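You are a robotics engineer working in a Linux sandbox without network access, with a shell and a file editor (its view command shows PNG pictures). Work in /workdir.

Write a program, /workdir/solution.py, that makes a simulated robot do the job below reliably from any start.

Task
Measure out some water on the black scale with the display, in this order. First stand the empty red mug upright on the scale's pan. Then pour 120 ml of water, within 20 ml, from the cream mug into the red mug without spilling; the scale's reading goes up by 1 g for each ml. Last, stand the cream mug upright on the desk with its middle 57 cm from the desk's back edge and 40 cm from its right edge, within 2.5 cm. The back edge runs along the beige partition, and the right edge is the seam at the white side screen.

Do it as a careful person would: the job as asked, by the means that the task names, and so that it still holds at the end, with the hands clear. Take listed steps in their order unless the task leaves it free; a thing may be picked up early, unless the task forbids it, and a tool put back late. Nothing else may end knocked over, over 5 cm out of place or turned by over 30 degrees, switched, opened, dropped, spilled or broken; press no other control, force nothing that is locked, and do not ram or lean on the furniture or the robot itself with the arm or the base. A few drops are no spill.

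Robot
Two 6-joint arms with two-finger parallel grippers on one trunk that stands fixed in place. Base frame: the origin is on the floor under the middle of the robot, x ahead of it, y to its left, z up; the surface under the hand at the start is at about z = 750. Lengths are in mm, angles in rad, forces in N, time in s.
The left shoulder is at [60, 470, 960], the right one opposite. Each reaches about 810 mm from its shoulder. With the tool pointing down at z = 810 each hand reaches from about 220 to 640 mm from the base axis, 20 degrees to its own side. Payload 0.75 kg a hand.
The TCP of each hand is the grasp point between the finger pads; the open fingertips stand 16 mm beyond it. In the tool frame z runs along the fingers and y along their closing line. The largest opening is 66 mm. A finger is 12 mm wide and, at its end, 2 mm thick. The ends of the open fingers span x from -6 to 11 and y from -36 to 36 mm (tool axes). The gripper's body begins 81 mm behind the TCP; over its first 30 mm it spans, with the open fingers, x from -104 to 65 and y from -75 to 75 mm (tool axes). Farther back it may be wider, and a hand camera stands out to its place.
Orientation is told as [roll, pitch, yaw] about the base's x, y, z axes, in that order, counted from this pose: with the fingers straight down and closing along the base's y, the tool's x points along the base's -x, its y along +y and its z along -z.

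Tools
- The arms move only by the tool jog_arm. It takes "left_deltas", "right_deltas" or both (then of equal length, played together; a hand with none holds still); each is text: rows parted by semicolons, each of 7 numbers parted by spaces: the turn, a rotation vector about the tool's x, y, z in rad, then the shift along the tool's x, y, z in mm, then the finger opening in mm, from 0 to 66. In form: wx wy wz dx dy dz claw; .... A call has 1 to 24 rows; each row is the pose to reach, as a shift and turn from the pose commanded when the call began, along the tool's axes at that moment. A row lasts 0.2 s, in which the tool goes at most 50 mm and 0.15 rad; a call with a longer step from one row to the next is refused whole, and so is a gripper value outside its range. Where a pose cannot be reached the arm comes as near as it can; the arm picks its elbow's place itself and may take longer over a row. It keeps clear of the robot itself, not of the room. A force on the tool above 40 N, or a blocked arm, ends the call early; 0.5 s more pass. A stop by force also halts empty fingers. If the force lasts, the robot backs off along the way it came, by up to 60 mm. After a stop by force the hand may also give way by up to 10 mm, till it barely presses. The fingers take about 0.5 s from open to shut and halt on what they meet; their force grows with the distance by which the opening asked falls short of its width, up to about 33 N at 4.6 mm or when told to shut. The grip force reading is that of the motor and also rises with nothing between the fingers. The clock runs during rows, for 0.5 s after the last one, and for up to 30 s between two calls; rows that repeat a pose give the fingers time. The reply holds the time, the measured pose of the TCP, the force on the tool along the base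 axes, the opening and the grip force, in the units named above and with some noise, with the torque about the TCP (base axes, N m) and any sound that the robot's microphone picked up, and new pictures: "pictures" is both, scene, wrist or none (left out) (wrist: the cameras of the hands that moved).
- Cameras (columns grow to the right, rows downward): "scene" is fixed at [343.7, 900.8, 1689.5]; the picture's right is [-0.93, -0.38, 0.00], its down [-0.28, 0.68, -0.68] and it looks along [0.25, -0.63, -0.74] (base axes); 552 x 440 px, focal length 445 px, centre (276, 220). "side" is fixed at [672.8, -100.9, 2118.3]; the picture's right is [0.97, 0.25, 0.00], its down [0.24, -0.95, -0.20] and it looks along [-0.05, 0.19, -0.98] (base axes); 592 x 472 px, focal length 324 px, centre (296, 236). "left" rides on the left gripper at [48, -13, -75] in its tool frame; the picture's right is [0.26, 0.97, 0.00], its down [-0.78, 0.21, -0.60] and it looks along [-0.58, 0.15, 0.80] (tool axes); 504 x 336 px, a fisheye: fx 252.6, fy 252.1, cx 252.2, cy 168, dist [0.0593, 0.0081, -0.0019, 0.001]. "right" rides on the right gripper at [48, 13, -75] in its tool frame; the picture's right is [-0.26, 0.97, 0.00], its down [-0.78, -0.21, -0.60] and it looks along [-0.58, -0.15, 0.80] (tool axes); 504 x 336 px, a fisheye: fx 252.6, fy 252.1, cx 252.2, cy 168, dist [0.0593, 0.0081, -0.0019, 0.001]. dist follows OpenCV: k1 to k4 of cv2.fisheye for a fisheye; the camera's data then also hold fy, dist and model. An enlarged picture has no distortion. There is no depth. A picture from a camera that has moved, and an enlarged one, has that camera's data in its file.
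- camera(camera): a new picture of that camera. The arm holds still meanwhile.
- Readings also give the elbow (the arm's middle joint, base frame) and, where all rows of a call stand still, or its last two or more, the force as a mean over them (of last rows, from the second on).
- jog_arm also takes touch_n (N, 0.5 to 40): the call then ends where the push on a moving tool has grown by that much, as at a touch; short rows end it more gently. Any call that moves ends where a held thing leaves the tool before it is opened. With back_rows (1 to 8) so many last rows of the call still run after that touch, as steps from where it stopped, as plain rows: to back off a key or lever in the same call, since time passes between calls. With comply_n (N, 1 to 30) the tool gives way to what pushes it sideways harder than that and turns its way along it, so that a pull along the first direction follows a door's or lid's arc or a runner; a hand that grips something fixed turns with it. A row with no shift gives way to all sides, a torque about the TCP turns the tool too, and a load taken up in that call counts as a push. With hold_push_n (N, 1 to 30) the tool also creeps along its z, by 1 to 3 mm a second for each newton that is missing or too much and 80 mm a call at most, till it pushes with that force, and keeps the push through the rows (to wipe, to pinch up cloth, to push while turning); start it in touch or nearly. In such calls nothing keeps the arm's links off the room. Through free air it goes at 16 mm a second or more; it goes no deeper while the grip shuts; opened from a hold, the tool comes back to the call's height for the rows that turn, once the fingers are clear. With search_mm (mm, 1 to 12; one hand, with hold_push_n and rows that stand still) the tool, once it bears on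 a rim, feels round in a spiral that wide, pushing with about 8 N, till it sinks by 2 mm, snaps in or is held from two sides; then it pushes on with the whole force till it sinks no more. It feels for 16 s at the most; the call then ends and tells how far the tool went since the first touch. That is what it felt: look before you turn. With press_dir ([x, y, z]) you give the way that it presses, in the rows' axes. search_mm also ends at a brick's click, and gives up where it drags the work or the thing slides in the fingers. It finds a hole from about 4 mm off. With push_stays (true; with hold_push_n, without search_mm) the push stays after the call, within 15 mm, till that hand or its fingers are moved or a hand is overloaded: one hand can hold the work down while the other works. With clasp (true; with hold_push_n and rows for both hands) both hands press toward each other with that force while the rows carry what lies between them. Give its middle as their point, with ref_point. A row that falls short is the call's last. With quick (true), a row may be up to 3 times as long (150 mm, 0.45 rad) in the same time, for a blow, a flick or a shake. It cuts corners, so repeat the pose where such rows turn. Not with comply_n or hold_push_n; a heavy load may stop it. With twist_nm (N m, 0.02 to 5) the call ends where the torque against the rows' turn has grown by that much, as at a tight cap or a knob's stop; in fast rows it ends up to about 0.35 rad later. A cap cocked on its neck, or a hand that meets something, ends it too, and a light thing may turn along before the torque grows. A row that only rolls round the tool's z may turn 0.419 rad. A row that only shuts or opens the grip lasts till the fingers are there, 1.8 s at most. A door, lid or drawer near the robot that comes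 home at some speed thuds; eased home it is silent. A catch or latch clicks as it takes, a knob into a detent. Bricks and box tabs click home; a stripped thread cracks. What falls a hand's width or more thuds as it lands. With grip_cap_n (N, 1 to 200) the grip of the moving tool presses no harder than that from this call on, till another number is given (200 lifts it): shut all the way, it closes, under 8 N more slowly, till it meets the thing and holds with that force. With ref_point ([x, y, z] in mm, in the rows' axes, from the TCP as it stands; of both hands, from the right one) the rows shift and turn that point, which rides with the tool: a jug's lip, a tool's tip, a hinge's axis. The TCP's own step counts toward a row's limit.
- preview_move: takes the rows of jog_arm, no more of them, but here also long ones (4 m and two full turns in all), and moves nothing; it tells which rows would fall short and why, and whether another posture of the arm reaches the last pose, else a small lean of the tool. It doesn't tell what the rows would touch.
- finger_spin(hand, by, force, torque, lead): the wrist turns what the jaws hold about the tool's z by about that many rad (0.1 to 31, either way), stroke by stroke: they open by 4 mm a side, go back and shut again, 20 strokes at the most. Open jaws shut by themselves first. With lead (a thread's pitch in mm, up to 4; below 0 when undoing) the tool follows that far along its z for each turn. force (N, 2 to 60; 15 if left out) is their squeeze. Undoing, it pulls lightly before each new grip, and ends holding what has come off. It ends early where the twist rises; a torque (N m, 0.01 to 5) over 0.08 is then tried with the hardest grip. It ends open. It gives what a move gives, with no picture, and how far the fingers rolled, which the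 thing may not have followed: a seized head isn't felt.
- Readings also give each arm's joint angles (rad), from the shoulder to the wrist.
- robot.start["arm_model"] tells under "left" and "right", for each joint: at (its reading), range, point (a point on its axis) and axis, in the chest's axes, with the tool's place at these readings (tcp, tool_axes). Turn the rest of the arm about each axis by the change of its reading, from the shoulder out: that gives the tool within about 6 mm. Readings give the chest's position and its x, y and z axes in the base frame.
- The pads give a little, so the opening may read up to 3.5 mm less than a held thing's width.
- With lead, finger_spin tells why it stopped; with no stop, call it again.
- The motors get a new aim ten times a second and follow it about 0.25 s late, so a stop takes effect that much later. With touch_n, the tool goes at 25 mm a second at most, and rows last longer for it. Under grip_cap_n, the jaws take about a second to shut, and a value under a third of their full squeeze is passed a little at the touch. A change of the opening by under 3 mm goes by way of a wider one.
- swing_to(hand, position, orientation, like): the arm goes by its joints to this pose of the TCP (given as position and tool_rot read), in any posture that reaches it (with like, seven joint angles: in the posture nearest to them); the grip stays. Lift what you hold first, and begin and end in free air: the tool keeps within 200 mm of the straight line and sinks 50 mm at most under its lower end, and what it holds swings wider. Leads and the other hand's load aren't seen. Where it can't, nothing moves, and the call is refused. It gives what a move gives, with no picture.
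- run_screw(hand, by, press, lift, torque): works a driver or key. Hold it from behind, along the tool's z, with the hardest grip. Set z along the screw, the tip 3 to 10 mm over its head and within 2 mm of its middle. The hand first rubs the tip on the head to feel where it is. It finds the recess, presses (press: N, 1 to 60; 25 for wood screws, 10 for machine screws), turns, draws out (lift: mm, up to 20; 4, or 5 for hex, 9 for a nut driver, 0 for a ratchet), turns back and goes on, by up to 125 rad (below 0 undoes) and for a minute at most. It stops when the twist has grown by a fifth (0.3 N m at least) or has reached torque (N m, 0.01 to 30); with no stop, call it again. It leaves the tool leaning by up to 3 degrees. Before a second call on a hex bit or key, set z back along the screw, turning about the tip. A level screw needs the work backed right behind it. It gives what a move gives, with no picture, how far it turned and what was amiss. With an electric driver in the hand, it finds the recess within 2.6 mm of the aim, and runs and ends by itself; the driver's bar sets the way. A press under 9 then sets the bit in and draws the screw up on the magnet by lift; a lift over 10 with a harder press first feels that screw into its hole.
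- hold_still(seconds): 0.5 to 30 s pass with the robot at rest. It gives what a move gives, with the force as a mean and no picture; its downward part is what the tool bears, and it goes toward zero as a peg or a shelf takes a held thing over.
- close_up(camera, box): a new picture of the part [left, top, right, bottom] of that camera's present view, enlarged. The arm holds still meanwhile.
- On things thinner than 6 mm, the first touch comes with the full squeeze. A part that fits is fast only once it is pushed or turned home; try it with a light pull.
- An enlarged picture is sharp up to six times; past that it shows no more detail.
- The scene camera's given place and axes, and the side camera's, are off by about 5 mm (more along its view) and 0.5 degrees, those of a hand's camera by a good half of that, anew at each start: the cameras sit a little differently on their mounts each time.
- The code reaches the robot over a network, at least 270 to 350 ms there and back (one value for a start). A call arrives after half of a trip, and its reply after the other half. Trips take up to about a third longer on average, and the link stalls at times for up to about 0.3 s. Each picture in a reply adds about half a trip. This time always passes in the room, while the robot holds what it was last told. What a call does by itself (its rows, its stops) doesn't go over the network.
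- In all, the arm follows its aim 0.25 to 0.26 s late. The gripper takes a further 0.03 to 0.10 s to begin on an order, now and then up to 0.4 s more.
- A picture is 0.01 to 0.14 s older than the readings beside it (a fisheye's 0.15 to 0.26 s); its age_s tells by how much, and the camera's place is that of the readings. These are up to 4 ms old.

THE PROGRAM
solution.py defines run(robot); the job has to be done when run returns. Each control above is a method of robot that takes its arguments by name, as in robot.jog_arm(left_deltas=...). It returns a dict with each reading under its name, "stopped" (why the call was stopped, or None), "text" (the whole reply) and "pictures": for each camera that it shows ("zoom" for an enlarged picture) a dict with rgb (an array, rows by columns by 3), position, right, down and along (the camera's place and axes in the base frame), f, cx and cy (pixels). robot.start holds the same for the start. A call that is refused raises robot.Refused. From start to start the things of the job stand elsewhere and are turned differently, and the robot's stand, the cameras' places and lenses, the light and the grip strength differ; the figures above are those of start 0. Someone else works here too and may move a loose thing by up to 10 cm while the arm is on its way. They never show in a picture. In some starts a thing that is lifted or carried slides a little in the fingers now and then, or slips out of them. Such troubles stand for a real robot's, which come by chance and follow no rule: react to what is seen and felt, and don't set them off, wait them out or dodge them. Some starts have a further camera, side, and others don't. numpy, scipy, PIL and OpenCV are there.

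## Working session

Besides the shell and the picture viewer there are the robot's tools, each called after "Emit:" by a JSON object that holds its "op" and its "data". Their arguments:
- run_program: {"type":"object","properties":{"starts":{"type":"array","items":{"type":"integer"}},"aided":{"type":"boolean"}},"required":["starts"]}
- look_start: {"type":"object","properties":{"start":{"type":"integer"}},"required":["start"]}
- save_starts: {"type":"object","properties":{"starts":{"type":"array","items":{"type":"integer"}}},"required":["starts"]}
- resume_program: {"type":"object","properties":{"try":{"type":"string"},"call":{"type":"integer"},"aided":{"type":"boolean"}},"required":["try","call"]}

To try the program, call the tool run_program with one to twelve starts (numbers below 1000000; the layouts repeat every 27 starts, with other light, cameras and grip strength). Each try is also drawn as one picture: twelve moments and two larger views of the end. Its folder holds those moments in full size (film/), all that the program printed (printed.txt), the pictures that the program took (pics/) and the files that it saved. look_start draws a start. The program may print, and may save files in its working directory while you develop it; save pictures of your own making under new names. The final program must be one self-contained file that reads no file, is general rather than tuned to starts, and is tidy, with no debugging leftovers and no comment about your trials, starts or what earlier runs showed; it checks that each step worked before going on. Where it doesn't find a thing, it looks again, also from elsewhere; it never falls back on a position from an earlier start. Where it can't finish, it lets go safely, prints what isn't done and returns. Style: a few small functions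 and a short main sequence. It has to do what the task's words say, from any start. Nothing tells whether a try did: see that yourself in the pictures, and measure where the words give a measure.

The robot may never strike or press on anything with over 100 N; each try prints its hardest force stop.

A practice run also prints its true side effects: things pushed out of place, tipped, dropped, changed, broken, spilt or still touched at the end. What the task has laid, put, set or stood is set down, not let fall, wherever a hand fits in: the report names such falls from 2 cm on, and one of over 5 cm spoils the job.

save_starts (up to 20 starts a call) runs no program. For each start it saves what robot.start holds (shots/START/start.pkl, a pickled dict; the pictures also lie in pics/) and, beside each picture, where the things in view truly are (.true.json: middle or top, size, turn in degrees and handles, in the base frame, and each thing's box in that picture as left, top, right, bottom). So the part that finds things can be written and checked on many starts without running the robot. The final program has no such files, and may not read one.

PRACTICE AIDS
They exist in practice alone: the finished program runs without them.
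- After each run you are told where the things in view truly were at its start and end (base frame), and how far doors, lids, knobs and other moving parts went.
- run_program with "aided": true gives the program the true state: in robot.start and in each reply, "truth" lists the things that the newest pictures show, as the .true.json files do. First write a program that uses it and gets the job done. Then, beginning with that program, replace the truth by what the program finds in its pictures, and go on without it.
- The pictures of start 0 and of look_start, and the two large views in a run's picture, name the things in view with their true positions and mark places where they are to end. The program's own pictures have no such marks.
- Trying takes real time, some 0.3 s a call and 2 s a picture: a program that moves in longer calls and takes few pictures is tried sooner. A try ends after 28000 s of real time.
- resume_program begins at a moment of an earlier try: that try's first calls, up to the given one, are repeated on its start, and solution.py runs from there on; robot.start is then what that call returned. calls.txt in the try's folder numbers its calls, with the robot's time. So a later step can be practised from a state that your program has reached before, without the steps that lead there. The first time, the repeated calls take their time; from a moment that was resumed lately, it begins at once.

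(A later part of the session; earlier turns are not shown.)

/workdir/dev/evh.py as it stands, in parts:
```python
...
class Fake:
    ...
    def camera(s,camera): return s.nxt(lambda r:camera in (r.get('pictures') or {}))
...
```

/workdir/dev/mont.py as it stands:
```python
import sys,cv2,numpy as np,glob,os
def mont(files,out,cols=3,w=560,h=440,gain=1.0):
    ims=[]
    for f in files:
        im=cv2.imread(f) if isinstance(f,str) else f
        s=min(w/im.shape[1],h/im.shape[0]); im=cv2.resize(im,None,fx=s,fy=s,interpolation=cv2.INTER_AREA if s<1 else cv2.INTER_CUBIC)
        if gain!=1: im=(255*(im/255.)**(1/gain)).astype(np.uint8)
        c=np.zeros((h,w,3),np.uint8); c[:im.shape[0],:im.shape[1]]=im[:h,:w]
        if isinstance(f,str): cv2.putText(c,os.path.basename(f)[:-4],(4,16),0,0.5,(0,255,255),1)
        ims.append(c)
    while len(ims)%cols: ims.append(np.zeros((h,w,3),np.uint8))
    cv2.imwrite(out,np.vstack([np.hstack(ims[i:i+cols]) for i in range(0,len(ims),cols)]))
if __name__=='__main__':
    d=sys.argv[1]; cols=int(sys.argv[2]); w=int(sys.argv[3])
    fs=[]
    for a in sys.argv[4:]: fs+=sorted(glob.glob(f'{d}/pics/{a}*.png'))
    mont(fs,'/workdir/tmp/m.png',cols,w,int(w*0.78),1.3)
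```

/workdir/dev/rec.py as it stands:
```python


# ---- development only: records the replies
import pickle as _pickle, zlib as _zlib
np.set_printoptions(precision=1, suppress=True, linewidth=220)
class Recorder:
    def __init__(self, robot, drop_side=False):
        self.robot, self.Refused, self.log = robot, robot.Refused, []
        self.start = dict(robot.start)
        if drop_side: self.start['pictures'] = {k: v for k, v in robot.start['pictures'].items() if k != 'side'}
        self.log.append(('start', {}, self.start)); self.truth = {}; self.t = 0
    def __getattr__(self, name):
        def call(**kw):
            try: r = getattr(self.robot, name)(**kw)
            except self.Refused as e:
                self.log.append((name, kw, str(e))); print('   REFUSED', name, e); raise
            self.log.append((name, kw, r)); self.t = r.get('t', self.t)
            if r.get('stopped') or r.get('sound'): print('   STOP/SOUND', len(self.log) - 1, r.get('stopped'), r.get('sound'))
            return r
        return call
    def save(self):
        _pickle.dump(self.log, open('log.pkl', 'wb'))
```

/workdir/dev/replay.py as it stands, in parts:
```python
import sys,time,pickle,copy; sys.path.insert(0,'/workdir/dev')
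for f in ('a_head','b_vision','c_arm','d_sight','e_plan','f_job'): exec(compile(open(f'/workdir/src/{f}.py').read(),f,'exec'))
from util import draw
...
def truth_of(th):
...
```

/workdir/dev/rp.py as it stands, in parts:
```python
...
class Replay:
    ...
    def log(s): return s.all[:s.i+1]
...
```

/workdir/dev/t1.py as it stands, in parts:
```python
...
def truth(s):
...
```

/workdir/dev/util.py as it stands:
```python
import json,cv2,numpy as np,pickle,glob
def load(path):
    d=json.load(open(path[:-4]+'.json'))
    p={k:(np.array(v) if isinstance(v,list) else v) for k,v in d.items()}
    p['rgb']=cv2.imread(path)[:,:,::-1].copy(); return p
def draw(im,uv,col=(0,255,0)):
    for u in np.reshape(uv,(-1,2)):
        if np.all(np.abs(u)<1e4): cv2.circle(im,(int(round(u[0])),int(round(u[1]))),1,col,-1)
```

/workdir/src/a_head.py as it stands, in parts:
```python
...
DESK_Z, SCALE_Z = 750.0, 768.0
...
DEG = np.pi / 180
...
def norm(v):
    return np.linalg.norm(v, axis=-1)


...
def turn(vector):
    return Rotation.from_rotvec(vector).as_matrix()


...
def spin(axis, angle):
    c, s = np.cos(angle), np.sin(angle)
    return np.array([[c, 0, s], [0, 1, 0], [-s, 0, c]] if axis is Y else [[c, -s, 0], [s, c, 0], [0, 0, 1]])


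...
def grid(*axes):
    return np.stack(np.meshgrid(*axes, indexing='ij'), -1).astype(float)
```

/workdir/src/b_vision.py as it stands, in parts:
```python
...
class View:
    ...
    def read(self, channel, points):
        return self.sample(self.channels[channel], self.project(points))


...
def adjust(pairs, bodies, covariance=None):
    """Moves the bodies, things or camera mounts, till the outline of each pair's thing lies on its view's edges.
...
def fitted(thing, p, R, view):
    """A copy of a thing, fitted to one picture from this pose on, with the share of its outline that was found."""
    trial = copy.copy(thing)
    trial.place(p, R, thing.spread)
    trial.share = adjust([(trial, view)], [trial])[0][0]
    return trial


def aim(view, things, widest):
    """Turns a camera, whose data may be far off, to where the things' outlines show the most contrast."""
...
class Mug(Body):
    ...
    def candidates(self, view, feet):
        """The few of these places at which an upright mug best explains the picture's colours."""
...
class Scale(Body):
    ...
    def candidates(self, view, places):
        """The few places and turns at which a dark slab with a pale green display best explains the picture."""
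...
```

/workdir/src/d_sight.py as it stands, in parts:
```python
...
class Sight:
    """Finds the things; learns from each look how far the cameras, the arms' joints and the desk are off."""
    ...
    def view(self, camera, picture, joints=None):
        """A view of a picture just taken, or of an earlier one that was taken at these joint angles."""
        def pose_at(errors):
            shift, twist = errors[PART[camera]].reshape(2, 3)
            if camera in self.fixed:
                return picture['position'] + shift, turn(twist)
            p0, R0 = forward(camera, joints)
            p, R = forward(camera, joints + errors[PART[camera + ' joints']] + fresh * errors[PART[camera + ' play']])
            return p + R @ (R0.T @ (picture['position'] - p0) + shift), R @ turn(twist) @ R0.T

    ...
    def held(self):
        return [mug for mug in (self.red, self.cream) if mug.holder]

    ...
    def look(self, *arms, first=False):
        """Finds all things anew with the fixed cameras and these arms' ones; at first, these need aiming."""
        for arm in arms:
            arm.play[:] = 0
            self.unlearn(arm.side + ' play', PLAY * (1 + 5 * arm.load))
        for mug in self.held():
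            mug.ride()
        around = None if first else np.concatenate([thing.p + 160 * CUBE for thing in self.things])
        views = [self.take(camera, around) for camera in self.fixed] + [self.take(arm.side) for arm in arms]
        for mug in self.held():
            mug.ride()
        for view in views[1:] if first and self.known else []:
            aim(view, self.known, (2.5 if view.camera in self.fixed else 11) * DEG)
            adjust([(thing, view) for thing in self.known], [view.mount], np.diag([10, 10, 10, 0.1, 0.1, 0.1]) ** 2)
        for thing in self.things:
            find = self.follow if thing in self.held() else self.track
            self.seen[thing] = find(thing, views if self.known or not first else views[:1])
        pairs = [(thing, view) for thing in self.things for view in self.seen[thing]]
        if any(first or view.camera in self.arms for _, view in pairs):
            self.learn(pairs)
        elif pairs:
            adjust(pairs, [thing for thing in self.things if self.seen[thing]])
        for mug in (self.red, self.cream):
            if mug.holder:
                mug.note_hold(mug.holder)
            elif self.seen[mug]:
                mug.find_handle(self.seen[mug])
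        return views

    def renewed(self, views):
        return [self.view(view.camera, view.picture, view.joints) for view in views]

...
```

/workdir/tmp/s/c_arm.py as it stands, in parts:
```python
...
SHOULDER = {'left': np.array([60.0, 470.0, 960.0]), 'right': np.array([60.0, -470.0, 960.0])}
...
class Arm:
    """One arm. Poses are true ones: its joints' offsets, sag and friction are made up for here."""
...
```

```bash
cd /workdir/dev && cat rp.py | head -60; cat > cal3.py <<'E'
"""Replays the survey looks and prints the calibration of the fixed cameras against the truth."""
import sys; from replay import *
run=sys.argv[1]
rb=Replay(f'/workdir/runs/{run}/log.pkl')
arms=[Arm(rb,s) for s in SHOULDER]
rb.i=0
sight=Sight(rb,arms); A={a.side:a for a in arms}
tr=truth_of(rb.log[0][2]['truth'])
def show(tag,views):
    print(tag, 'scene',sight.errors[0:3],sight.errors[3:6]/DEG,'sd',np.sqrt(np.diag(sight.covariance))[:3],np.sqrt(np.diag(sight.covariance))[3:6]/DEG)
    print(' '*len(tag), 'side ',sight.errors[6:9],sight.errors[9:12]/DEG)
    for v in sight.renewed(views):
        o=f'    {v.camera:6s}'
        for t,n in zip(sight.things,('scale','red','cream')):
            best=max((fitted(t,tr[n][0]+[dx,dy,0],spin(Z,tr[n][1]),v) for dx in (-12,0,12) for dy in (-20,-10,0,10,20)),key=lambda f:f.share)
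            o+=f' | {n} {(best.p-tr[n][0])[:2]} {best.share:.2f} est {(t.p-tr[n][0])[:2]}'
        print(o)
v=[sight.view(c,rb.start['pictures'][c]) for c in sight.fixed]
show('raw',v)
v=sight.look(first=True); show('1',v)
for k in range(2):
    v=sight.look(A['left'],first=True); show(f'L{k}',v)
E
python cal3.py 043_start1004
```

```text
"""Replays a whole run: python rp.py RUN [look indices...] -> overlays of those looks"""
import sys,pickle,os; sys.path.insert(0,'/workdir/dev')
from util import draw
from mont import mont
import glob
src=''.join(open(f).read() for f in sorted(glob.glob(os.environ.get('SRC','/workdir/src')+'/[a-g]_*.py')))
run_dir='/workdir/runs/'+sys.argv[1]
os.chdir('/workdir/tmp')
exec(compile(src+open('/workdir/dev/rec.py').read()+open('/workdir/dev/trace.py').read(),'sol','exec'))
class Done(BaseException): pass
class Replay:
    class Refused(Exception): pass
        s.all=pickle.load(open(path,'rb')); s.start=dict(s.all[0][2]); s.i=0; s.last=s.start; s.t=0
    @property
    def log(s): return s.all[:s.i+1]
    def step(s):
        s.i+=1
        if s.i>=len(s.all): raise Done
        n,kw,r=s.all[s.i]
        if isinstance(r,dict) and 'left_joint angles' in r: s.last=r; s.t=r['t']
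        return n,kw,r
    def skip_to(s,names,camera=None):
        while True:
            n,kw,r=s.step()
            if n in names and (camera is None or kw['camera']==camera): return r
    def camera(s,camera): return s.skip_to(['camera'],camera)
    def close_up(s,camera,box): return s.skip_to(['close_up'],camera)
    def hold_still(s,seconds): return s.skip_to(['hold_still'])
    def jog_arm(s,**kw):
        if s.i+1<len(s.all) and s.all[s.i+1][0]=='jog_arm': return s.step()[2]
        return dict(s.last,stopped=None)
    def swing_to(s,**kw):
        if s.i+1<len(s.all) and s.all[s.i+1][0]=='swing_to':
            r=s.step()[2]
            if isinstance(r,str): raise s.Refused(r)
            return r
        return s.last
def overlay(v,ths):
    im=v.picture['rgb'][:,:,::-1].copy()
    for t in ths:
        for c in t.curves(v.mount.p): draw(im,v.project(c[0]))
    for a in _J['job'].arms:
        p,R=a.pose()
        for y in (-a.gap/2,a.gap/2): draw(im,v.project(p+np.array([[-6,y,16],[6,y,16],[0,y,0]])@R.T),(0,0,255))
    return im
def _follow(self,path,rest=2,learn=0.5): self.joints=np.array(path[-1])-self.offsets-self.play
def _grip(self,opening): self.opening=opening; self.gap=4.5 if opening==0 else opening
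Arm.follow,Arm.grip=_follow,_grip
ims=[]
want=[int(a) for a in sys.argv[2:]]
def aft(s,views,*a,**k):
    if _J['robot'].i in want:
        ims.extend(overlay(v,s.things) for v in views)
        print(_J['robot'].i,'errors',*[f'{k} {s.errors[v][:3].round(1)} {(s.errors[v][3:]/DEG).round(1)}' for k,v in PART.items() if k in('scene','side','left','right')],[a.offsets/DEG for a in s.arms.values()])
        if _J['robot'].i==want[-1]: raise Done
_wrap(Sight,'look',aft)
if __name__=='__main__':
    robot=_J['robot']=Replay(run_dir+'/log.pkl')
    try: _run(robot)
raw scene [0. 0. 0.] [0. 0. 0.] sd [6. 6. 8.] [0.5 0.5 0.5]
    side  [0. 0. 0.] [0. 0. 0.]
    scene  | scale [ 13.8 -25.5] 0.60 est [-380. -390.] | red [ 14.6 -19.2] 0.60 est [-306.1 -160.9] | cream [ 14.9 -19.8] 0.83 est [-344.  -51.]
    side   | scale [2.1 2.4] 0.90 est [-380. -390.] | red [-0.1  4.3] 0.73 est [-306.1 -160.9] | cream [0.1 2.6] 0.76 est [-344.  -51.]
1 scene [-0.4 -0.4  1.3] [0.1 0.1 0.1] sd [5.8 5.8 7.4] [0.3 0.4 0.4]
  side  [0.5 0.3 0.7] [ 0.  -0.1 -0. ]
    scene  | scale [ 10.  -21.6] 0.82 est [ 10.  -21.5] | red [  9.4 -16. ] 0.61 est [3.5 5.6] | cream [  9.8 -16.7] 0.86 est [  9.8 -16.7]
    side   | scale [6.  3.5] 0.88 est [ 10.  -21.5] | red [3.5 5.6] 0.78 est [3.5 5.6] | cream [3.4 3.7] 0.80 est [  9.8 -16.7]
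L0 scene [-0.4 -0.1  1.2] [0.2 0.1 0.3] sd [5.6 5.6 7.1] [0.2 0.3 0.3]
   side  [-0.2  0.3  3.1] [ 0.1 -0.  -0.3]
    scene  | scale [  3.9 -17.3] 0.85 est [3. 6.] | red [  4.2 -12.5] 0.64 est [0.2 7.4] | cream [  5.2 -13.3] 0.91 est [-1.   5.3]
    side   | scale [2.8 6.2] 0.94 est [3. 6.] | red [-0.5  7.7] 0.76 est [0.2 7.4] | cream [-0.9  5.4] 0.71 est [-1.   5.3]
    left   | scale [3.5 5.7] 0.64 est [3. 6.] | red [0.9 7.1] 0.76 est [0.2 7.4] | cream [-1.6  5.5] 0.50 est [-1.   5.3]
L1 scene [-0.3  0.2  0.8] [0.2 0.1 0.3] sd [5.6 5.5 7.1] [0.2 0.3 0.3]
   side  [ 0.  -0.2  4.6] [ 0.1 -0.1 -0.3]
    scene  | scale [  4.8 -17.3] 0.85 est [3.5 6.6] | red [  4.7 -12.7] 0.60 est [0.1 7.3] | cream [  5.9 -13.4] 0.86 est [-0.   5.3]
    side   | scale [3.5 6.3] 0.94 est [3.5 6.6] | red [0.3 7.9] 0.76 est [0.1 7.3] | cream [0.  5.3] 0.77 est [-0.   5.3]
    left   | scale [4.7 3.5] 0.48 est [3.5 6.6] | red [2.2 0.1] 0.81 est [0.1 7.3] | cream [ 1.7 -2.4] 0.62 est [-0.   5.3]
```

```bash
cd /workdir && python - <<'E'
p='src/d_sight.py'
s=open(p).read()
old=s[s.index("        for view in views[1:] if first and self.known else []:"):s.index("        pairs = [(thing, view) for thing in self.things")]
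new='''        trusted = views[:1] if first and not self.known else views
        for view in views if first and self.known else []:
            aim(view, self.known, (2.5 if view.camera in self.fixed else 11) * DEG)
            adjust([(thing, view) for thing in self.known], [view.mount], np.diag([10, 10, 10, 0.1, 0.1, 0.1]) ** 2)
        for thing in self.things:
            self.seen[thing] = (self.follow if thing in self.held() else self.track)(thing, trusted)
'''
s=s.replace(old,new)
open(p,'w').write(s)
E
cd dev && python cal3.py 043_start1004
cat > cal4.py <<'E'
"""Replays the calibration looks of many logs, with extra errors on the fixed cameras: cal4.py SRC SIZE logs..."""
import sys,time,pickle,copy,os; sys.path.insert(0,'/workdir/dev')
os.environ['OMP_NUM_THREADS']='1'; os.environ['OPENBLAS_NUM_THREADS']='1'
import replay; from replay import *
cv2.setNumThreads(1)
for f in ('a_head','b_vision','c_arm','d_sight','e_plan','f_job'): exec(compile(open(f'{sys.argv[1]}/{f}.py').read(),f,'exec'))
size=float(sys.argv[2])
for path in sys.argv[3:]:
    rb=Replay(path+'/log.pkl'); rng=np.random.default_rng(int(path.split('start')[-1]))
    E={c:(rng.normal(size=3)*5*size,turn(rng.normal(size=3)*0.5*DEG*size)) for c in ('scene','side')}
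    done=set()
    for n,kw,r in rb.log:
        if isinstance(r,dict):
            for c,p in (r.get('pictures') or {}).items():
                c=kw.get('camera',c)
                if c in E and id(p) not in done:
                    done.add(id(p)); p['position']=np.array(p['position'])+E[c][0]
                    for k in ('right','down','along'): p[k]=E[c][1]@np.array(p[k])
    arms=[Arm(rb,s) for s in SHOULDER]; rb.i=0
    sight=Sight(rb,arms); A={a.side:a for a in arms}
    tr=truth_of(rb.log[0][2]['truth'])
    idx=[i for i,(n,kw,r) in enumerate(rb.log) if n=='camera' and kw['camera']=='scene']
    try:
        for k,i in enumerate(idx):
            rb.i=i-1
            hand=None
            if k: hand=next(kw['camera'] for n,kw,r in rb.log[i:] if n=='camera' and kw['camera'] in A)
            v=sight.look(*([A[hand]] if hand else []),first=True)
            if k==0: v0=v
    except Exception as e: print(path,'EXC',repr(e)); continue
    o=f'{path.split("/")[-1]:16s} n{len(idx)}'; worst=0
    for v in sight.renewed(v0):
        ds=[]
        for t in sight.known:
            best=max((fitted(t,t.p+[dx,dy,0],t.R,v) for dx in (-18,0,18) for dy in (-18,0,18)),key=lambda f:f.share)
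            if best.share>0.55: ds.append(norm(best.p-t.p))
        o+=f' {v.camera} {np.round(ds)}'; worst=max([worst,*ds])
    err=[(t.p-tr[n][0])[:2] for t,n in zip(sight.things,('scale','red','cream'))]
    print(o,'| err',np.round(norm(np.array(err))),'BAD' if worst>6 or len(sight.known)<3 else '',flush=True)
E
ls -d ../runs/03[89]_* | wc -l; time python cal4.py ../src 0 ../runs/043_start1004 ../runs/038_start189
```

```text
raw scene [0. 0. 0.] [0. 0. 0.] sd [6. 6. 8.] [0.5 0.5 0.5]
    side  [0. 0. 0.] [0. 0. 0.]
    scene  | scale [ 13.8 -25.5] 0.60 est [-380. -390.] | red [ 14.6 -19.2] 0.60 est [-306.1 -160.9] | cream [ 14.9 -19.8] 0.83 est [-344.  -51.]
    side   | scale [2.1 2.4] 0.90 est [-380. -390.] | red [-0.1  4.3] 0.73 est [-306.1 -160.9] | cream [0.1 2.6] 0.76 est [-344.  -51.]
1 scene [ 0.  -0.1  2.1] [ 0.1  0.  -0. ] sd [6.  6.  7.3] [0.3 0.5 0.5]
  side  [0. 0. 0.] [0. 0. 0.]
    scene  | scale [ 13.1 -15.8] 0.88 est [ 13.  -15.8] | red [ 12.1 -11. ] 0.61 est [ 12.1 -11. ] | cream [ 12.5 -11.9] 0.86 est [ 12.5 -11.9]
    side   | scale [2.1 2.4] 0.88 est [ 13.  -15.8] | red [-0.2  4.5] 0.78 est [ 12.1 -11. ] | cream [-0.3  2.6] 0.79 est [ 12.5 -11.9]
L0 scene [-1.9  1.3  3.2] [0.4 0.3 0. ] sd [5.6 5.2 6.9] [0.2 0.3 0.3]
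   side  [ 0.6 -0.1  1.6] [ 0.1 -0.1  0.2]
    scene  | scale [1.9 4. ] 0.88 est [2.1 4.7] | red [1.5 6. ] 0.66 est [2.  5.9] | cream [2.3 4.4] 0.84 est [1.8 4.4]
    side   | scale [2.8 4.9] 0.91 est [2.1 4.7] | red [1.4 6. ] 0.77 est [2.  5.9] | cream [1.8 4.2] 0.73 est [1.8 4.4]
    left   | scale [-2.8  4.6] 0.59 est [2.1 4.7] | red [2.7 5.8] 0.76 est [2.  5.9] | cream [1.5 4.4] 0.49 est [1.8 4.4]
L1 scene [-2.   1.3  3.5] [ 0.5  0.3 -0. ] sd [5.5 4.9 6.5] [0.2 0.3 0.3]
   side  [0.8 0.1 3.1] [ 0.2 -0.1  0.2]
    scene  | scale [3.2 7. ] 0.86 est [3.4 7.9] | red [2.1 8.4] 0.62 est [2.4 8.2] | cream [3.3 6.7] 0.83 est [3.1 6.7]
    side   | scale [3.6 7.7] 0.93 est [3.4 7.9] | red [2.4 8.7] 0.77 est [2.4 8.2] | cream [3.  6.6] 0.82 est [3.1 6.7]
    left   | scale [4.4 5. ] 0.48 est [3.4 7.9] | red [4.7 0.7] 0.82 est [2.4 8.2] | cream [ 5.4 -1.6] 0.62 est [3.1 6.7]
24
043_start1004    n5 scene [1. 1. 1.] side [1. 0. 1.] | err [6. 7. 5.] 
038_start189     n5 scene [0. 1. 1.] side [0. 0. 1.] | err [14. 12. 11.] 
real	0m8.595s
user	0m7.926s
sys	0m0.426s
```

```bash
cd /workdir/dev && L=$(ls -d ../runs/03[89]_*) && (python cal4.py ../old/src16 1.2 $L > ../tmp/c_old.txt 2>&1 & python cal4.py ../src 1.2 $L > ../tmp/c_new.txt 2>&1; wait); echo OLD; cat ../tmp/c_old.txt; echo NEW; cat ../tmp/c_new.txt
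```

```text
OLD
038_start174     n6 scene [0. 1. 1.] side [0. 0. 1.] | err [12. 12. 12.] 
038_start175     n5 scene [2. 2. 0.] side [1. 1. 1.] | err [3. 2. 1.] 
038_start176     n5 scene [0. 0. 0.] side [0. 0. 1.] | err [11. 12.  7.] 
038_start177     n5 scene [0. 0. 1.] side [0. 0.] | err [5. 4. 5.] 
038_start178     n5 scene [1.] side [0. 0. 1.] | err [9. 9. 9.] 
038_start179     n5 scene [0. 0. 1.] side [0. 1.] | err [15. 14. 13.] 
038_start180     n5 scene [0. 1. 0.] side [0. 0. 3.] | err [11.  8.  9.] 
038_start181     n5 scene [0. 1. 0.] side [46. 42. 36.] | err [10.  6.  7.] BAD
038_start182     n5 scene [0. 0. 1.] side [0. 0. 1.] | err [8. 8. 6.] 
038_start183     n5 scene [48. 46. 45.] side [0. 0. 0.] | err [7. 6. 3.] BAD
038_start184     n5 scene [0. 1. 0.] side [3.] | err [9. 5. 5.] 
038_start189     n5 scene [0. 1. 0.] side [0. 0. 1.] | err [11. 10.  7.] 
039_start185     n5 scene [0. 0. 0.] side [0. 0. 1.] | err [12. 11. 12.] 
039_start186     n5 scene [3. 1.] side [0. 1. 0.] | err [11.  8.  9.] 
039_start187     n5 scene [0. 1. 1.] side [0. 0. 3.] | err [13. 12. 12.] 
039_start188     n5 scene [1. 2. 1.] side [1. 4.] | err [5. 5. 3.] 
039_start189     n5 scene [0. 1. 0.] side [0. 0. 1.] | err [12. 11.  8.] 
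039_start190     n5 scene [ 1.  6. 10.] side [0. 1. 2.] | err [6. 8. 5.] BAD
039_start191     n5 scene [0. 0. 1.] side [0. 1. 1.] | err [6. 5. 6.] 
039_start192     n5 scene [5. 1. 0.] side [1. 1. 1.] | err [2. 4. 2.] 
039_start198     n5 scene [0. 2. 2.] side [0. 1. 1.] | err [8. 6. 8.] 
039_start205     n5 scene [26. 29. 32.] side [0. 1. 1.] | err [16. 12. 14.] BAD
039_start216     n5 scene [2. 1. 1.] side [1. 3. 1.] | err [14. 15. 12.] 
039_start243     n5 scene [0. 1. 3.] side [1. 2. 1.] | err [5. 4. 2.] 
NEW
038_start174     n6 scene [0. 1. 0.] side [0. 0. 1.] | err [13. 12. 12.] 
038_start175     n5 scene [3. 2. 0.] side [1. 1. 1.] | err [3. 3. 1.] 
038_start176     n5 scene [0. 1. 0.] side [0. 0. 1.] | err [11. 12.  7.] 
038_start177     n5 scene [0. 0. 1.] side [0. 0.] | err [5. 4. 5.] 
038_start178     n5 scene [1.] side [0. 0. 1.] | err [9. 9. 9.] 
038_start179     n5 scene [0. 0. 1.] side [0. 1.] | err [15. 14. 13.] 
038_start180     n5 scene [0. 1. 0.] side [0. 0. 3.] | err [12.  9. 10.] 
038_start181     n5 scene [1. 1. 0.] side [0. 0. 1.] | err [8. 5. 4.] 
038_start182     n5 scene [0. 0. 2.] side [0. 0. 1.] | err [7. 7. 6.] 
038_start183     n5 scene [1. 1. 1.] side [0. 0. 0.] | err [13. 12. 10.] 
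038_start184     n5 scene [0. 1. 0.] side [3. 4.] | err [9. 5. 5.] 
038_start189     n5 scene [0. 1. 0.] side [0. 0. 1.] | err [11. 11.  8.] 
039_start185     n5 scene [0. 0. 0.] side [0. 0. 1.] | err [13. 12. 13.] 
039_start186     n5 scene [2. 1.] side [0. 1. 0.] | err [11.  8.  9.] 
039_start187     n5 scene [0. 1. 1.] side [0. 0. 3.] | err [13. 12. 11.] 
039_start188     n5 scene [1. 2. 1.] side [1. 4.] | err [5. 5. 2.] 
039_start189     n5 scene [0. 1. 0.] side [0. 0. 1.] | err [12. 11.  8.] 
039_start190     n5 scene [0. 1. 2.] side [1. 1. 1.] | err [11. 10.  8.] 
039_start191     n5 scene [0. 0. 1.] side [0. 1. 1.] | err [5. 4. 5.] 
039_start192     n5 scene [5. 1. 0.] side [1. 1. 1.] | err [3. 4. 2.] 
039_start198     n5 scene [0. 2. 2.] side [0. 1. 0.] | err [10.  8. 10.] 
039_start205     n5 scene [0. 1. 1.] side [0. 0. 1.] | err [12.  9. 11.] 
039_start216     n5 scene [3. 1. 1.] side [1. 3. 1.] | err [13. 14. 11.] 
039_start243     n5 scene [1. 1. 3.] side [1. 2. 1.] | err [5. 4. 2.] 
```

```bash
cd /workdir/dev && L=$(ls -d ../runs/03[89]_*) && M=$(ls -d ../runs/037_* ../runs/04[01]_*) && (python cal4.py ../src 1.0 $M > ../tmp/c_old.txt 2>&1 & python cal4.py ../src 2.0 $L > ../tmp/c_new.txt 2>&1; wait); echo NOSIDE; cat ../tmp/c_old.txt; echo NEW x2; cat ../tmp/c_new.txt
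```

```text
NOSIDE
037_start136     n5 scene [0.] | err [6. 8. 4.] 
037_start163     n5 scene [0. 1. 1.] | err [16. 14. 13.] 
037_start164     n5 scene [0. 1.] | err [4. 6. 3.] 
037_start165     n5 scene [0. 0. 1.] | err [11. 12.  9.] 
037_start166     n5 scene [0. 1. 1.] | err [6. 5. 5.] 
037_start167     n5 scene [0. 1. 0.] | err [4. 5. 4.] 
037_start168     n5 scene [0. 0. 0.] | err [7. 9. 7.] 
037_start169     n5 scene [0. 1. 0.] | err [6. 4. 6.] 
037_start170     n5 scene [1.] | err [15. 14. 13.] 
037_start171     n5 scene [1. 1. 1.] | err [11. 10.  9.] 
037_start172     n5 scene [1. 1.] | err [538.  17.  21.] BAD
037_start173     n5 scene [0. 1. 2.] | err [19. 14. 18.] 
040_start136     n5 scene [0.] | err [5. 8. 4.] 
040_start137     n7 scene [0.] | err [ 9. 10.  6.] 
040_start193     n5 scene [0. 1. 0.] | err [17. 14. 16.] 
040_start194     n5 scene [0. 1. 0.] | err [5. 6. 4.] 
040_start195     n5 scene [0. 1. 1.] | err [10.  9.  8.] 
040_start196     n5 scene [1. 1. 1.] | err [15. 14. 16.] 
040_start197     n5 scene [1. 0. 1.] | err [17. 10. 11.] 
040_start217     n6 scene [] | err [11.  7.  9.] 
040_start218     n5 scene [0. 1. 1.] | err [1. 1. 2.] 
040_start225     n5 scene [0.] | err [13.  6.  7.] 
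040_start232     n5 scene [0. 1.] | err [12. 10. 12.] 
040_start270     n5 scene [0. 1. 3.] | err [ 7. 11.  4.] 
041_start163     n5 scene [0. 1. 1.] | err [16. 14. 13.] 
041_start191     n5 scene [0. 0. 1.] | err [2. 2. 5.] 
041_start198     n5 scene [0. 3. 1.] | err [10.  8. 10.] 
041_start217     n6 scene [] | err [11.  6.  9.] 
041_start218     n5 scene [0. 1. 1.] | err [1. 1. 2.] 
041_start232     n5 scene [0. 1.] | err [12. 10. 12.] 
041_start243     n5 scene [0. 2. 1.] | err [2. 2. 4.] 
041_start270     n5 scene [1. 1. 3.] | err [ 7. 10.  3.] 
NEW x2
038_start174     n6 scene [0. 1. 1.] side [0. 0. 1.] | err [13. 12. 13.] 
038_start175     n5 scene [4. 3. 0.] side [1. 1. 2.] | err [6. 6. 5.] 
038_start176     n5 scene [0. 0. 0.] side [0. 0. 2.] | err [14. 14.  8.] 
038_start177     n5 scene [0. 0. 1.] side [0. 0.] | err [4. 3. 3.] 
038_start178     n5 scene [1.] side [0. 0. 1.] | err [11. 11. 11.] 
038_start179     n5 scene [0. 1. 1.] side [0. 1.] | err [16. 15. 14.] 
038_start180     n5 scene [0. 1. 0.] side [0. 1. 4.] | err [12.  9.  9.] 
038_start181     n5 scene [0. 0.] side [0.] | err [60. 24. 23.] 
038_start182     n5 scene [0. 0. 2.] side [0. 0. 1.] | err [9. 9. 8.] 
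038_start183     n5 scene [1. 2. 1.] side [0. 0. 1.] | err [15. 15. 11.] 
038_start184     n5 scene [1. 1. 1.] side [1.] | err [14.  8.  8.] 
038_start189     n5 scene [0. 1. 0.] side [1. 0. 1.] | err [10. 10.  6.] 
039_start185     n5 scene [0. 0. 0.] side [0. 1. 2.] | err [17. 16. 17.] 
039_start186     n5 scene [3. 1.] side [0. 1. 0.] | err [6. 4. 4.] 
039_start187     n5 scene [0. 1. 2.] side [0. 0. 4.] | err [15. 15. 13.] 
039_start188     n5 scene [2. 2. 1.] side [2. 4.] | err [7. 6. 5.] 
039_start189     n5 scene [0. 1. 0.] side [1. 0. 1.] | err [10. 10.  6.] 
039_start190     n5 scene [1. 1. 3.] side [2. 1. 1.] | err [14. 13. 11.] 
039_start191     n5 scene [0. 0. 1.] side [0. 1. 1.] | err [6. 4. 6.] 
039_start192     n5 scene [14.  0.  0.] side [0. 1. 0.] | err [6. 8. 8.] BAD
039_start198     n5 scene [2. 0. 2.] side [1. 0. 1.] | err [10.  9. 11.] 
039_start205     n5 scene [0. 1. 1.] side [0. 0. 2.] | err [16. 11. 14.] 
039_start216     n5 scene [4. 1. 1.] side [1. 5. 1.] | err [17. 19. 15.] 
039_start243     n5 scene [0. 1. 2.] side [1. 2. 1.] | err [5. 3. 3.] 
```

```bash
cd /workdir/dev && python cal4.py ../old/src16 1.0 ../runs/037_start172; python cal4.py ../src 0 ../runs/037_start172; python cal4.py ../old/src16 2.0 ../runs/038_start181; head -12 ../runs/037_start172/trace.txt | cut -c1-200;  head -12 ../runs/038_start181/trace.txt | cut -c1-200; W=500 COLS=3 python - <<'E'
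import pickle; from mont import mont
ims=[]
for r in ('037_start172','038_start181'):
    log=pickle.load(open(f'/workdir/runs/{r}/log.pkl','rb'))
    c=[(kw['camera'],x['pictures'][kw['camera']]['rgb'][:,:,::-1].copy()) for n,kw,x in log if n=='camera']
    ims+=[i for n,i in c if n=='scene'][:3]+[i for n,i in c if n=='left'][:2]+[i for n,i in c if n=='right'][:1]
mont(ims,'/workdir/tmp/m.png',3,500,380,1.3)
E
```

```text
037_start172     n5 scene [1. 1.] | err [538.  17.  21.] BAD
037_start172     n5 scene [2. 3.] | err [6. 6. 4.] 
038_start181     n5 scene [0.] side [0. 0.] | err [58. 56. 23.] 
[  5 t=   10] look sc | scale  [-433 -320    0]| red mug sc [-17   3   0] h-4| cream mug sc [ 0 18  1] h90
[  9 t=   17] look sc le | scale scle [-14   0   0]| red mug scle [-15   1   1] h1| cream mug scle [-18  -1   1] h-5 | play l [0.  0.  0.  0.1 0.  0. ]
[ 14 t=   28] look sc le | scale scle [-9  1  0]| red mug scle [-7  1  0] h-4| cream mug scle [-10  -2   1] h-5 | play l [ 0.  -0.  -0.  -0.1  0.  -0.1]
[ 19 t=   38] look sc le | scale  [-9  1  0]| red mug sc [-9  2  0] h-4| cream mug sc [-16  -1   1] h-5 | play l [0. 0. 0. 0. 0. 0.]
[ 19 t=   38] find_back 39.4 [320.5 722.1 750. ]
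[ 19 t=   38] find_screen 2.9 [314.5 172.1 750. ]
[ 24 t=   51] look sc ri | scale scri [-6  2  0]| red mug risc [-6  5  0] h1| cream mug scri [-3  2  1] h-0 | play r [-0. -0.  0.  0.  0. -0.]
[ 28 t=   59] look sc ri | scale scri [-5  3  0]| red mug risc [-4  5  0] h1| cream mug scri [-4  4  1] h-5 | play r [ 0.  -0.  -0.1  0.1 -0.3 -0. ]
[ 33 t=   66] look sc ri | scale  [-5  3  0]| red mug scri [-6  7  0] h1| cream mug sc [-11   5   1] h-5 | play r [ 0.  -0.  -0.   0.1  0.  -0. ]
[ 33 t=   66] find_back 44.5 [321.  723.8 749.9]
[ 33 t=   66] find_screen 4.5 [319.2 173.8 749.9]
[ 33 t=   66] find_seam 7.6 [319.2 166.8 749.9]
[  6 t=   11] look sc si | scale sc [ 3 23  0]| red mug sc [ 1 20  0] h9| cream mug sc [ 7 19  0] h15
[ 11 t=   19] look sc si le | scale lescsi [ 6 10  0]| red mug silesc [3 8 1] h4| cream mug lesisc [4 8 1] h-0 | play l [-0.  -0.   0.   0.   0.   0.1]
[ 17 t=   29] look sc si le | scale scsi [6 9 0]| red mug siscle [3 7 0] h4| cream mug siscle [5 6 1] h-0 | play l [-0.  -0.  -0.1  0.1 -0.2  0. ]
[ 23 t=   40] look sc si le | scale scsi [7 9 0]| red mug sisc [5 6 1] h4| cream mug lescsi [6 6 1] h-0 | play l [ 0.  -0.  -0.   0.2 -0.   0. ]
[ 23 t=   40] find_back 38.8 [420.6 727.3 749.9]
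[ 23 t=   40] find_screen 2.1 [400.7 187.7 749.9]
[ 29 t=   53] look sc si ri | scale riscsi [7 9 0]| red mug riscsi [4 8 1] h4| cream mug risisc [6 6 1] h-0 | play r [ 0.  0.  0. -0. -0.  0.]
[ 34 t=   62] look sc si ri | scale riscsi [6 8 0]| red mug risisc [4 6 1] h4| cream mug risisc [6 6 1] h-0 | play r [-0.  -0.  -0.  -0.2 -0.   0.1]
[ 41 t=   70] look sc si ri | scale scsi [7 9 0]| red mug scsi [5 7 1] h4| cream mug scsi [6 6 1] h-0 | play r [0. 0. 0. 0. 0. 0.]
[ 41 t=   70] find_back 49.9 [394.2 728.7 749.8]
[ 41 t=   70] find_screen 3.0 [394.1 158.7 749.8]
[ 41 t=   70] find_seam 8.1 [394.1 159.7 749.8]
```

View /workdir/tmp/m.png

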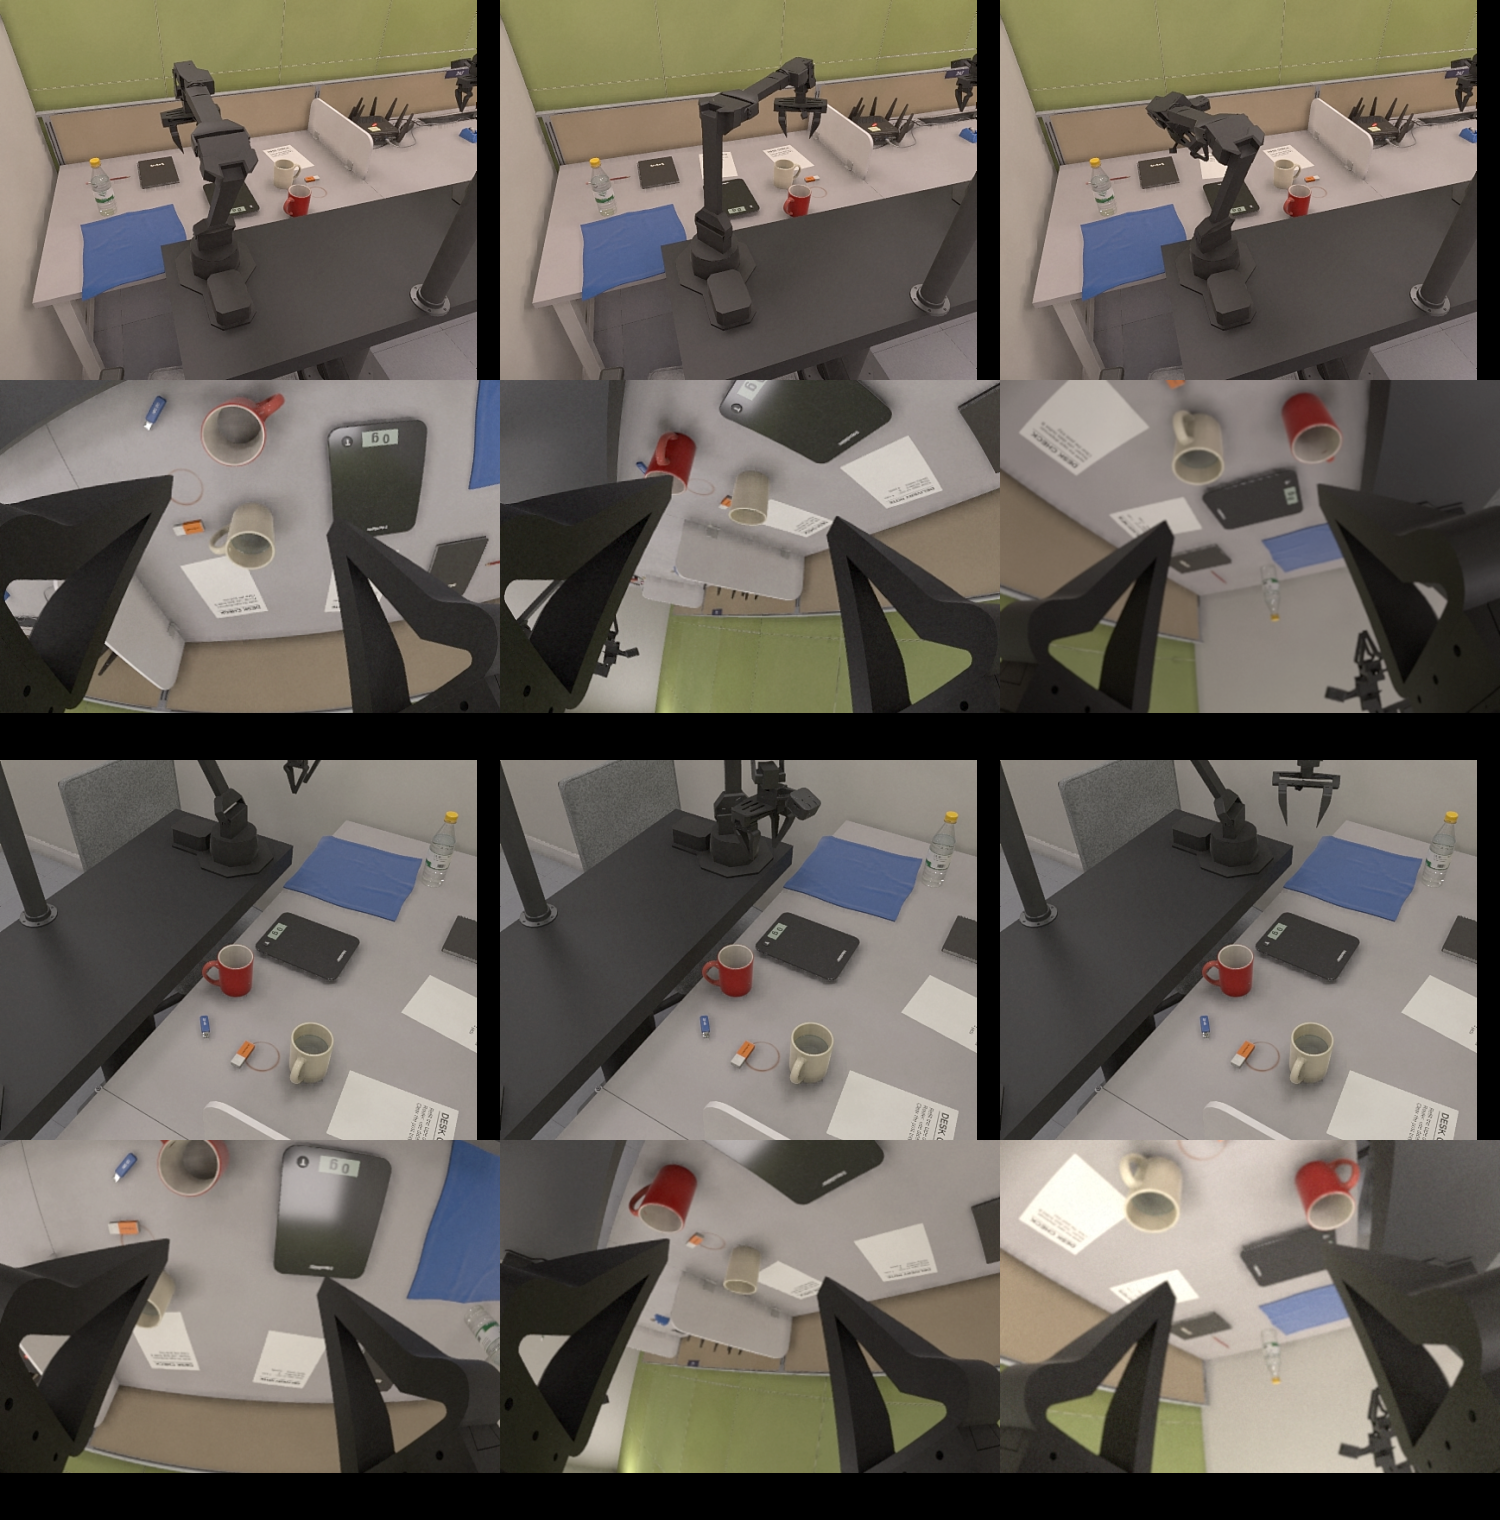

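```bash
cd /workdir/dev && cat > cal5.py <<'E'
import sys
src=open('cal4.py').read()
src=src.replace("            if k==0: v0=v\n","""            if k==0: v0=v
            print(k,hand,[(t.name[:3],[x.camera[:2] for x in sight.seen[t]],(t.p-tr[n][0])[:2].round().tolist()) for t,n in zip(sight.things,('scale','red','cream'))], sight.errors[:3],sight.errors[3:6]/DEG)
            t=sight.scale
            places = grid(np.arange(140, 860, 6), np.arange(-520, 680, 6), [SCALE_Z]).reshape(-1, 3)
            for x in v: print('     ',x.camera,[((f.p-tr['scale'][0])[:2].round().tolist(),round(float(f.share),2)) for f in [fitted(t,*pose,x) for pose in t.candidates(x,places)]])
""")
exec(src)
E
python cal5.py ../src 1.0 ../runs/037_start172; python cal5.py ../src 2.0 ../runs/038_start181
```

```text
0 None [('sca', [], [-433.0, -320.0]), ('red', ['sc'], [-35.0, -13.0]), ('cre', ['sc'], [-40.0, -18.0])] [-0.   0.   1.1] [-0. -0.  0.]
      scene [([-112.0, 380.0], 0.25), ([-113.0, 293.0], 0.24), ([-134.0, 267.0], 0.23)]
1 left [('sca', [], [-433.0, -320.0]), ('red', ['sc', 'le'], [-29.0, -10.0]), ('cre', ['sc', 'le'], [-33.0, -15.0])] [1.2 0.8 2. ] [ 0.  -0.1  0.1]
      scene [([-30.0, -12.0], 0.53), ([-129.0, 270.0], 0.22), ([-106.0, 384.0], 0.25)]
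      left [([-32.0, -16.0], 0.49), ([-115.0, 280.0], 0.15), ([-72.0, 134.0], 0.07)]
2 left [('sca', [], [-433.0, -320.0]), ('red', ['le', 'sc'], [-23.0, -10.0]), ('cre', ['sc', 'le'], [-24.0, -13.0])] [2.5 1.8 1.8] [ 0.1 -0.3  0.2]
      scene [([-24.0, -14.0], 0.42), ([-99.0, 388.0], 0.25), ([-100.0, 299.0], 0.24)]
      left [([-19.0, -9.0], 0.46), ([134.0, -156.0], 0.22), ([3.0, -281.0], 0.14)]
3 right [('sca', [], [-433.0, -320.0]), ('red', ['sc', 'ri'], [-18.0, -5.0]), ('cre', ['sc', 'ri'], [-18.0, -9.0])] [3.5 2.4 2.5] [ 0.1 -0.4  0.4]
      scene [([-20.0, -9.0], 0.39), ([-95.0, 393.0], 0.26), ([-118.0, 278.0], 0.23)]
      right [([-216.0, 122.0], 0.1), ([-196.0, 319.0], 0.21), ([-200.0, 248.0], 0.15)]
4 right [('sca', [], [-433.0, -320.0]), ('red', ['ri', 'sc'], [-16.0, -4.0]), ('cre', ['sc', 'ri'], [-19.0, -8.0])] [4.3 2.6 3.1] [ 0.1 -0.3  0.5]
      scene [([-19.0, -8.0], 0.38), ([-95.0, 394.0], 0.25), ([-95.0, 394.0], 0.26)]
      right [([-232.0, 268.0], 0.19), ([-332.0, 352.0], 0.03), ([-233.0, 268.0], 0.19)]
037_start172     n5 scene [1. 1.] | err [538.  17.  21.] BAD
0 None [('sca', [], [-367.0, -320.0]), ('red', [], [-283.0, -119.0]), ('cre', ['sc'], [-7.0, -44.0])] [ 0.  -0.   5.1] [ 0.2  0.1 -0. ]
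      scene [([0.0, -64.0], 0.52), ([56.0, 226.0], 0.19), ([64.0, 324.0], 0.15)]
      side [([10.0, 45.0], 0.97), ([9.0, 16.0], 0.41), ([11.0, 92.0], 0.32)]
1 left [('sca', ['si'], [23.0, 36.0]), ('red', ['le'], [-7.0, -3.0]), ('cre', ['si', 'le', 'sc'], [-17.0, -34.0])] [-2.9  2.1  7.3] [0.5 0.4 0.2]
      scene [([-14.0, -50.0], 0.52), ([43.0, 241.0], 0.2), ([11.0, 338.0], 0.23)]
      side [([23.0, 36.0], 0.97), ([23.0, 36.0], 0.97), ([437.0, -871.0], 0.14)]
      left [([22.0, -14.0], 0.69), ([22.0, -14.0], 0.68), ([-168.0, -400.0], 0.06)]
2 left [('sca', ['sc', 'si'], [23.0, 38.0]), ('red', ['sc', 'si'], [-15.0, -37.0]), ('cre', ['si', 'sc'], [-17.0, -33.0])] [-2.8  2.4  8.6] [0.5 0.5 0.1]
      scene [([-15.0, -48.0], 0.56), ([-14.0, -48.0], 0.56), ([44.0, 243.0], 0.2)]
      side [([23.0, 38.0], 0.97), ([23.0, 38.0], 0.97), ([377.0, -725.0], 0.31)]
      left [([-42.0, -165.0], 0.09), ([354.0, 91.0], 0.17), ([173.0, -471.0], 0.14)]
3 right [('sca', ['si'], [29.0, 46.0]), ('red', ['sc', 'ri'], [-13.0, -26.0]), ('cre', ['ri', 'sc'], [-12.0, -25.0])] [-1.2  5.6  9.6] [ 0.7  0.3 -0.1]
      scene [([-8.0, -38.0], 0.56), ([51.0, 254.0], 0.19), ([51.0, 254.0], 0.18)]
      side [([29.0, 46.0], 0.98), ([28.0, 16.0], 0.42), ([30.0, 92.0], 0.32)]
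      right [([-138.0, 97.0], 0.1), ([-98.0, 277.0], 0.23), ([-108.0, 222.0], 0.16)]
4 right [('sca', ['si'], [31.0, 51.0]), ('red', ['ri', 'sc'], [-7.0, -23.0]), ('cre', ['ri', 'sc'], [-10.0, -21.0])] [-1.   7.8  9.7] [ 0.7  0.3 -0.3]
      scene [([-6.0, -32.0], 0.58), ([55.0, 260.0], 0.19), ([24.0, 361.0], 0.23)]
      side [([31.0, 51.0], 0.97), ([31.0, 51.0], 0.97), ([386.0, -109.0], 0.18)]
      right [([-12.0, -41.0], 0.32), ([-32.0, 233.0], 0.24), ([53.0, 387.0], 0.03)]
038_start181     n5 scene [0. 0.] side [0.] | err [60. 24. 23.] 
```

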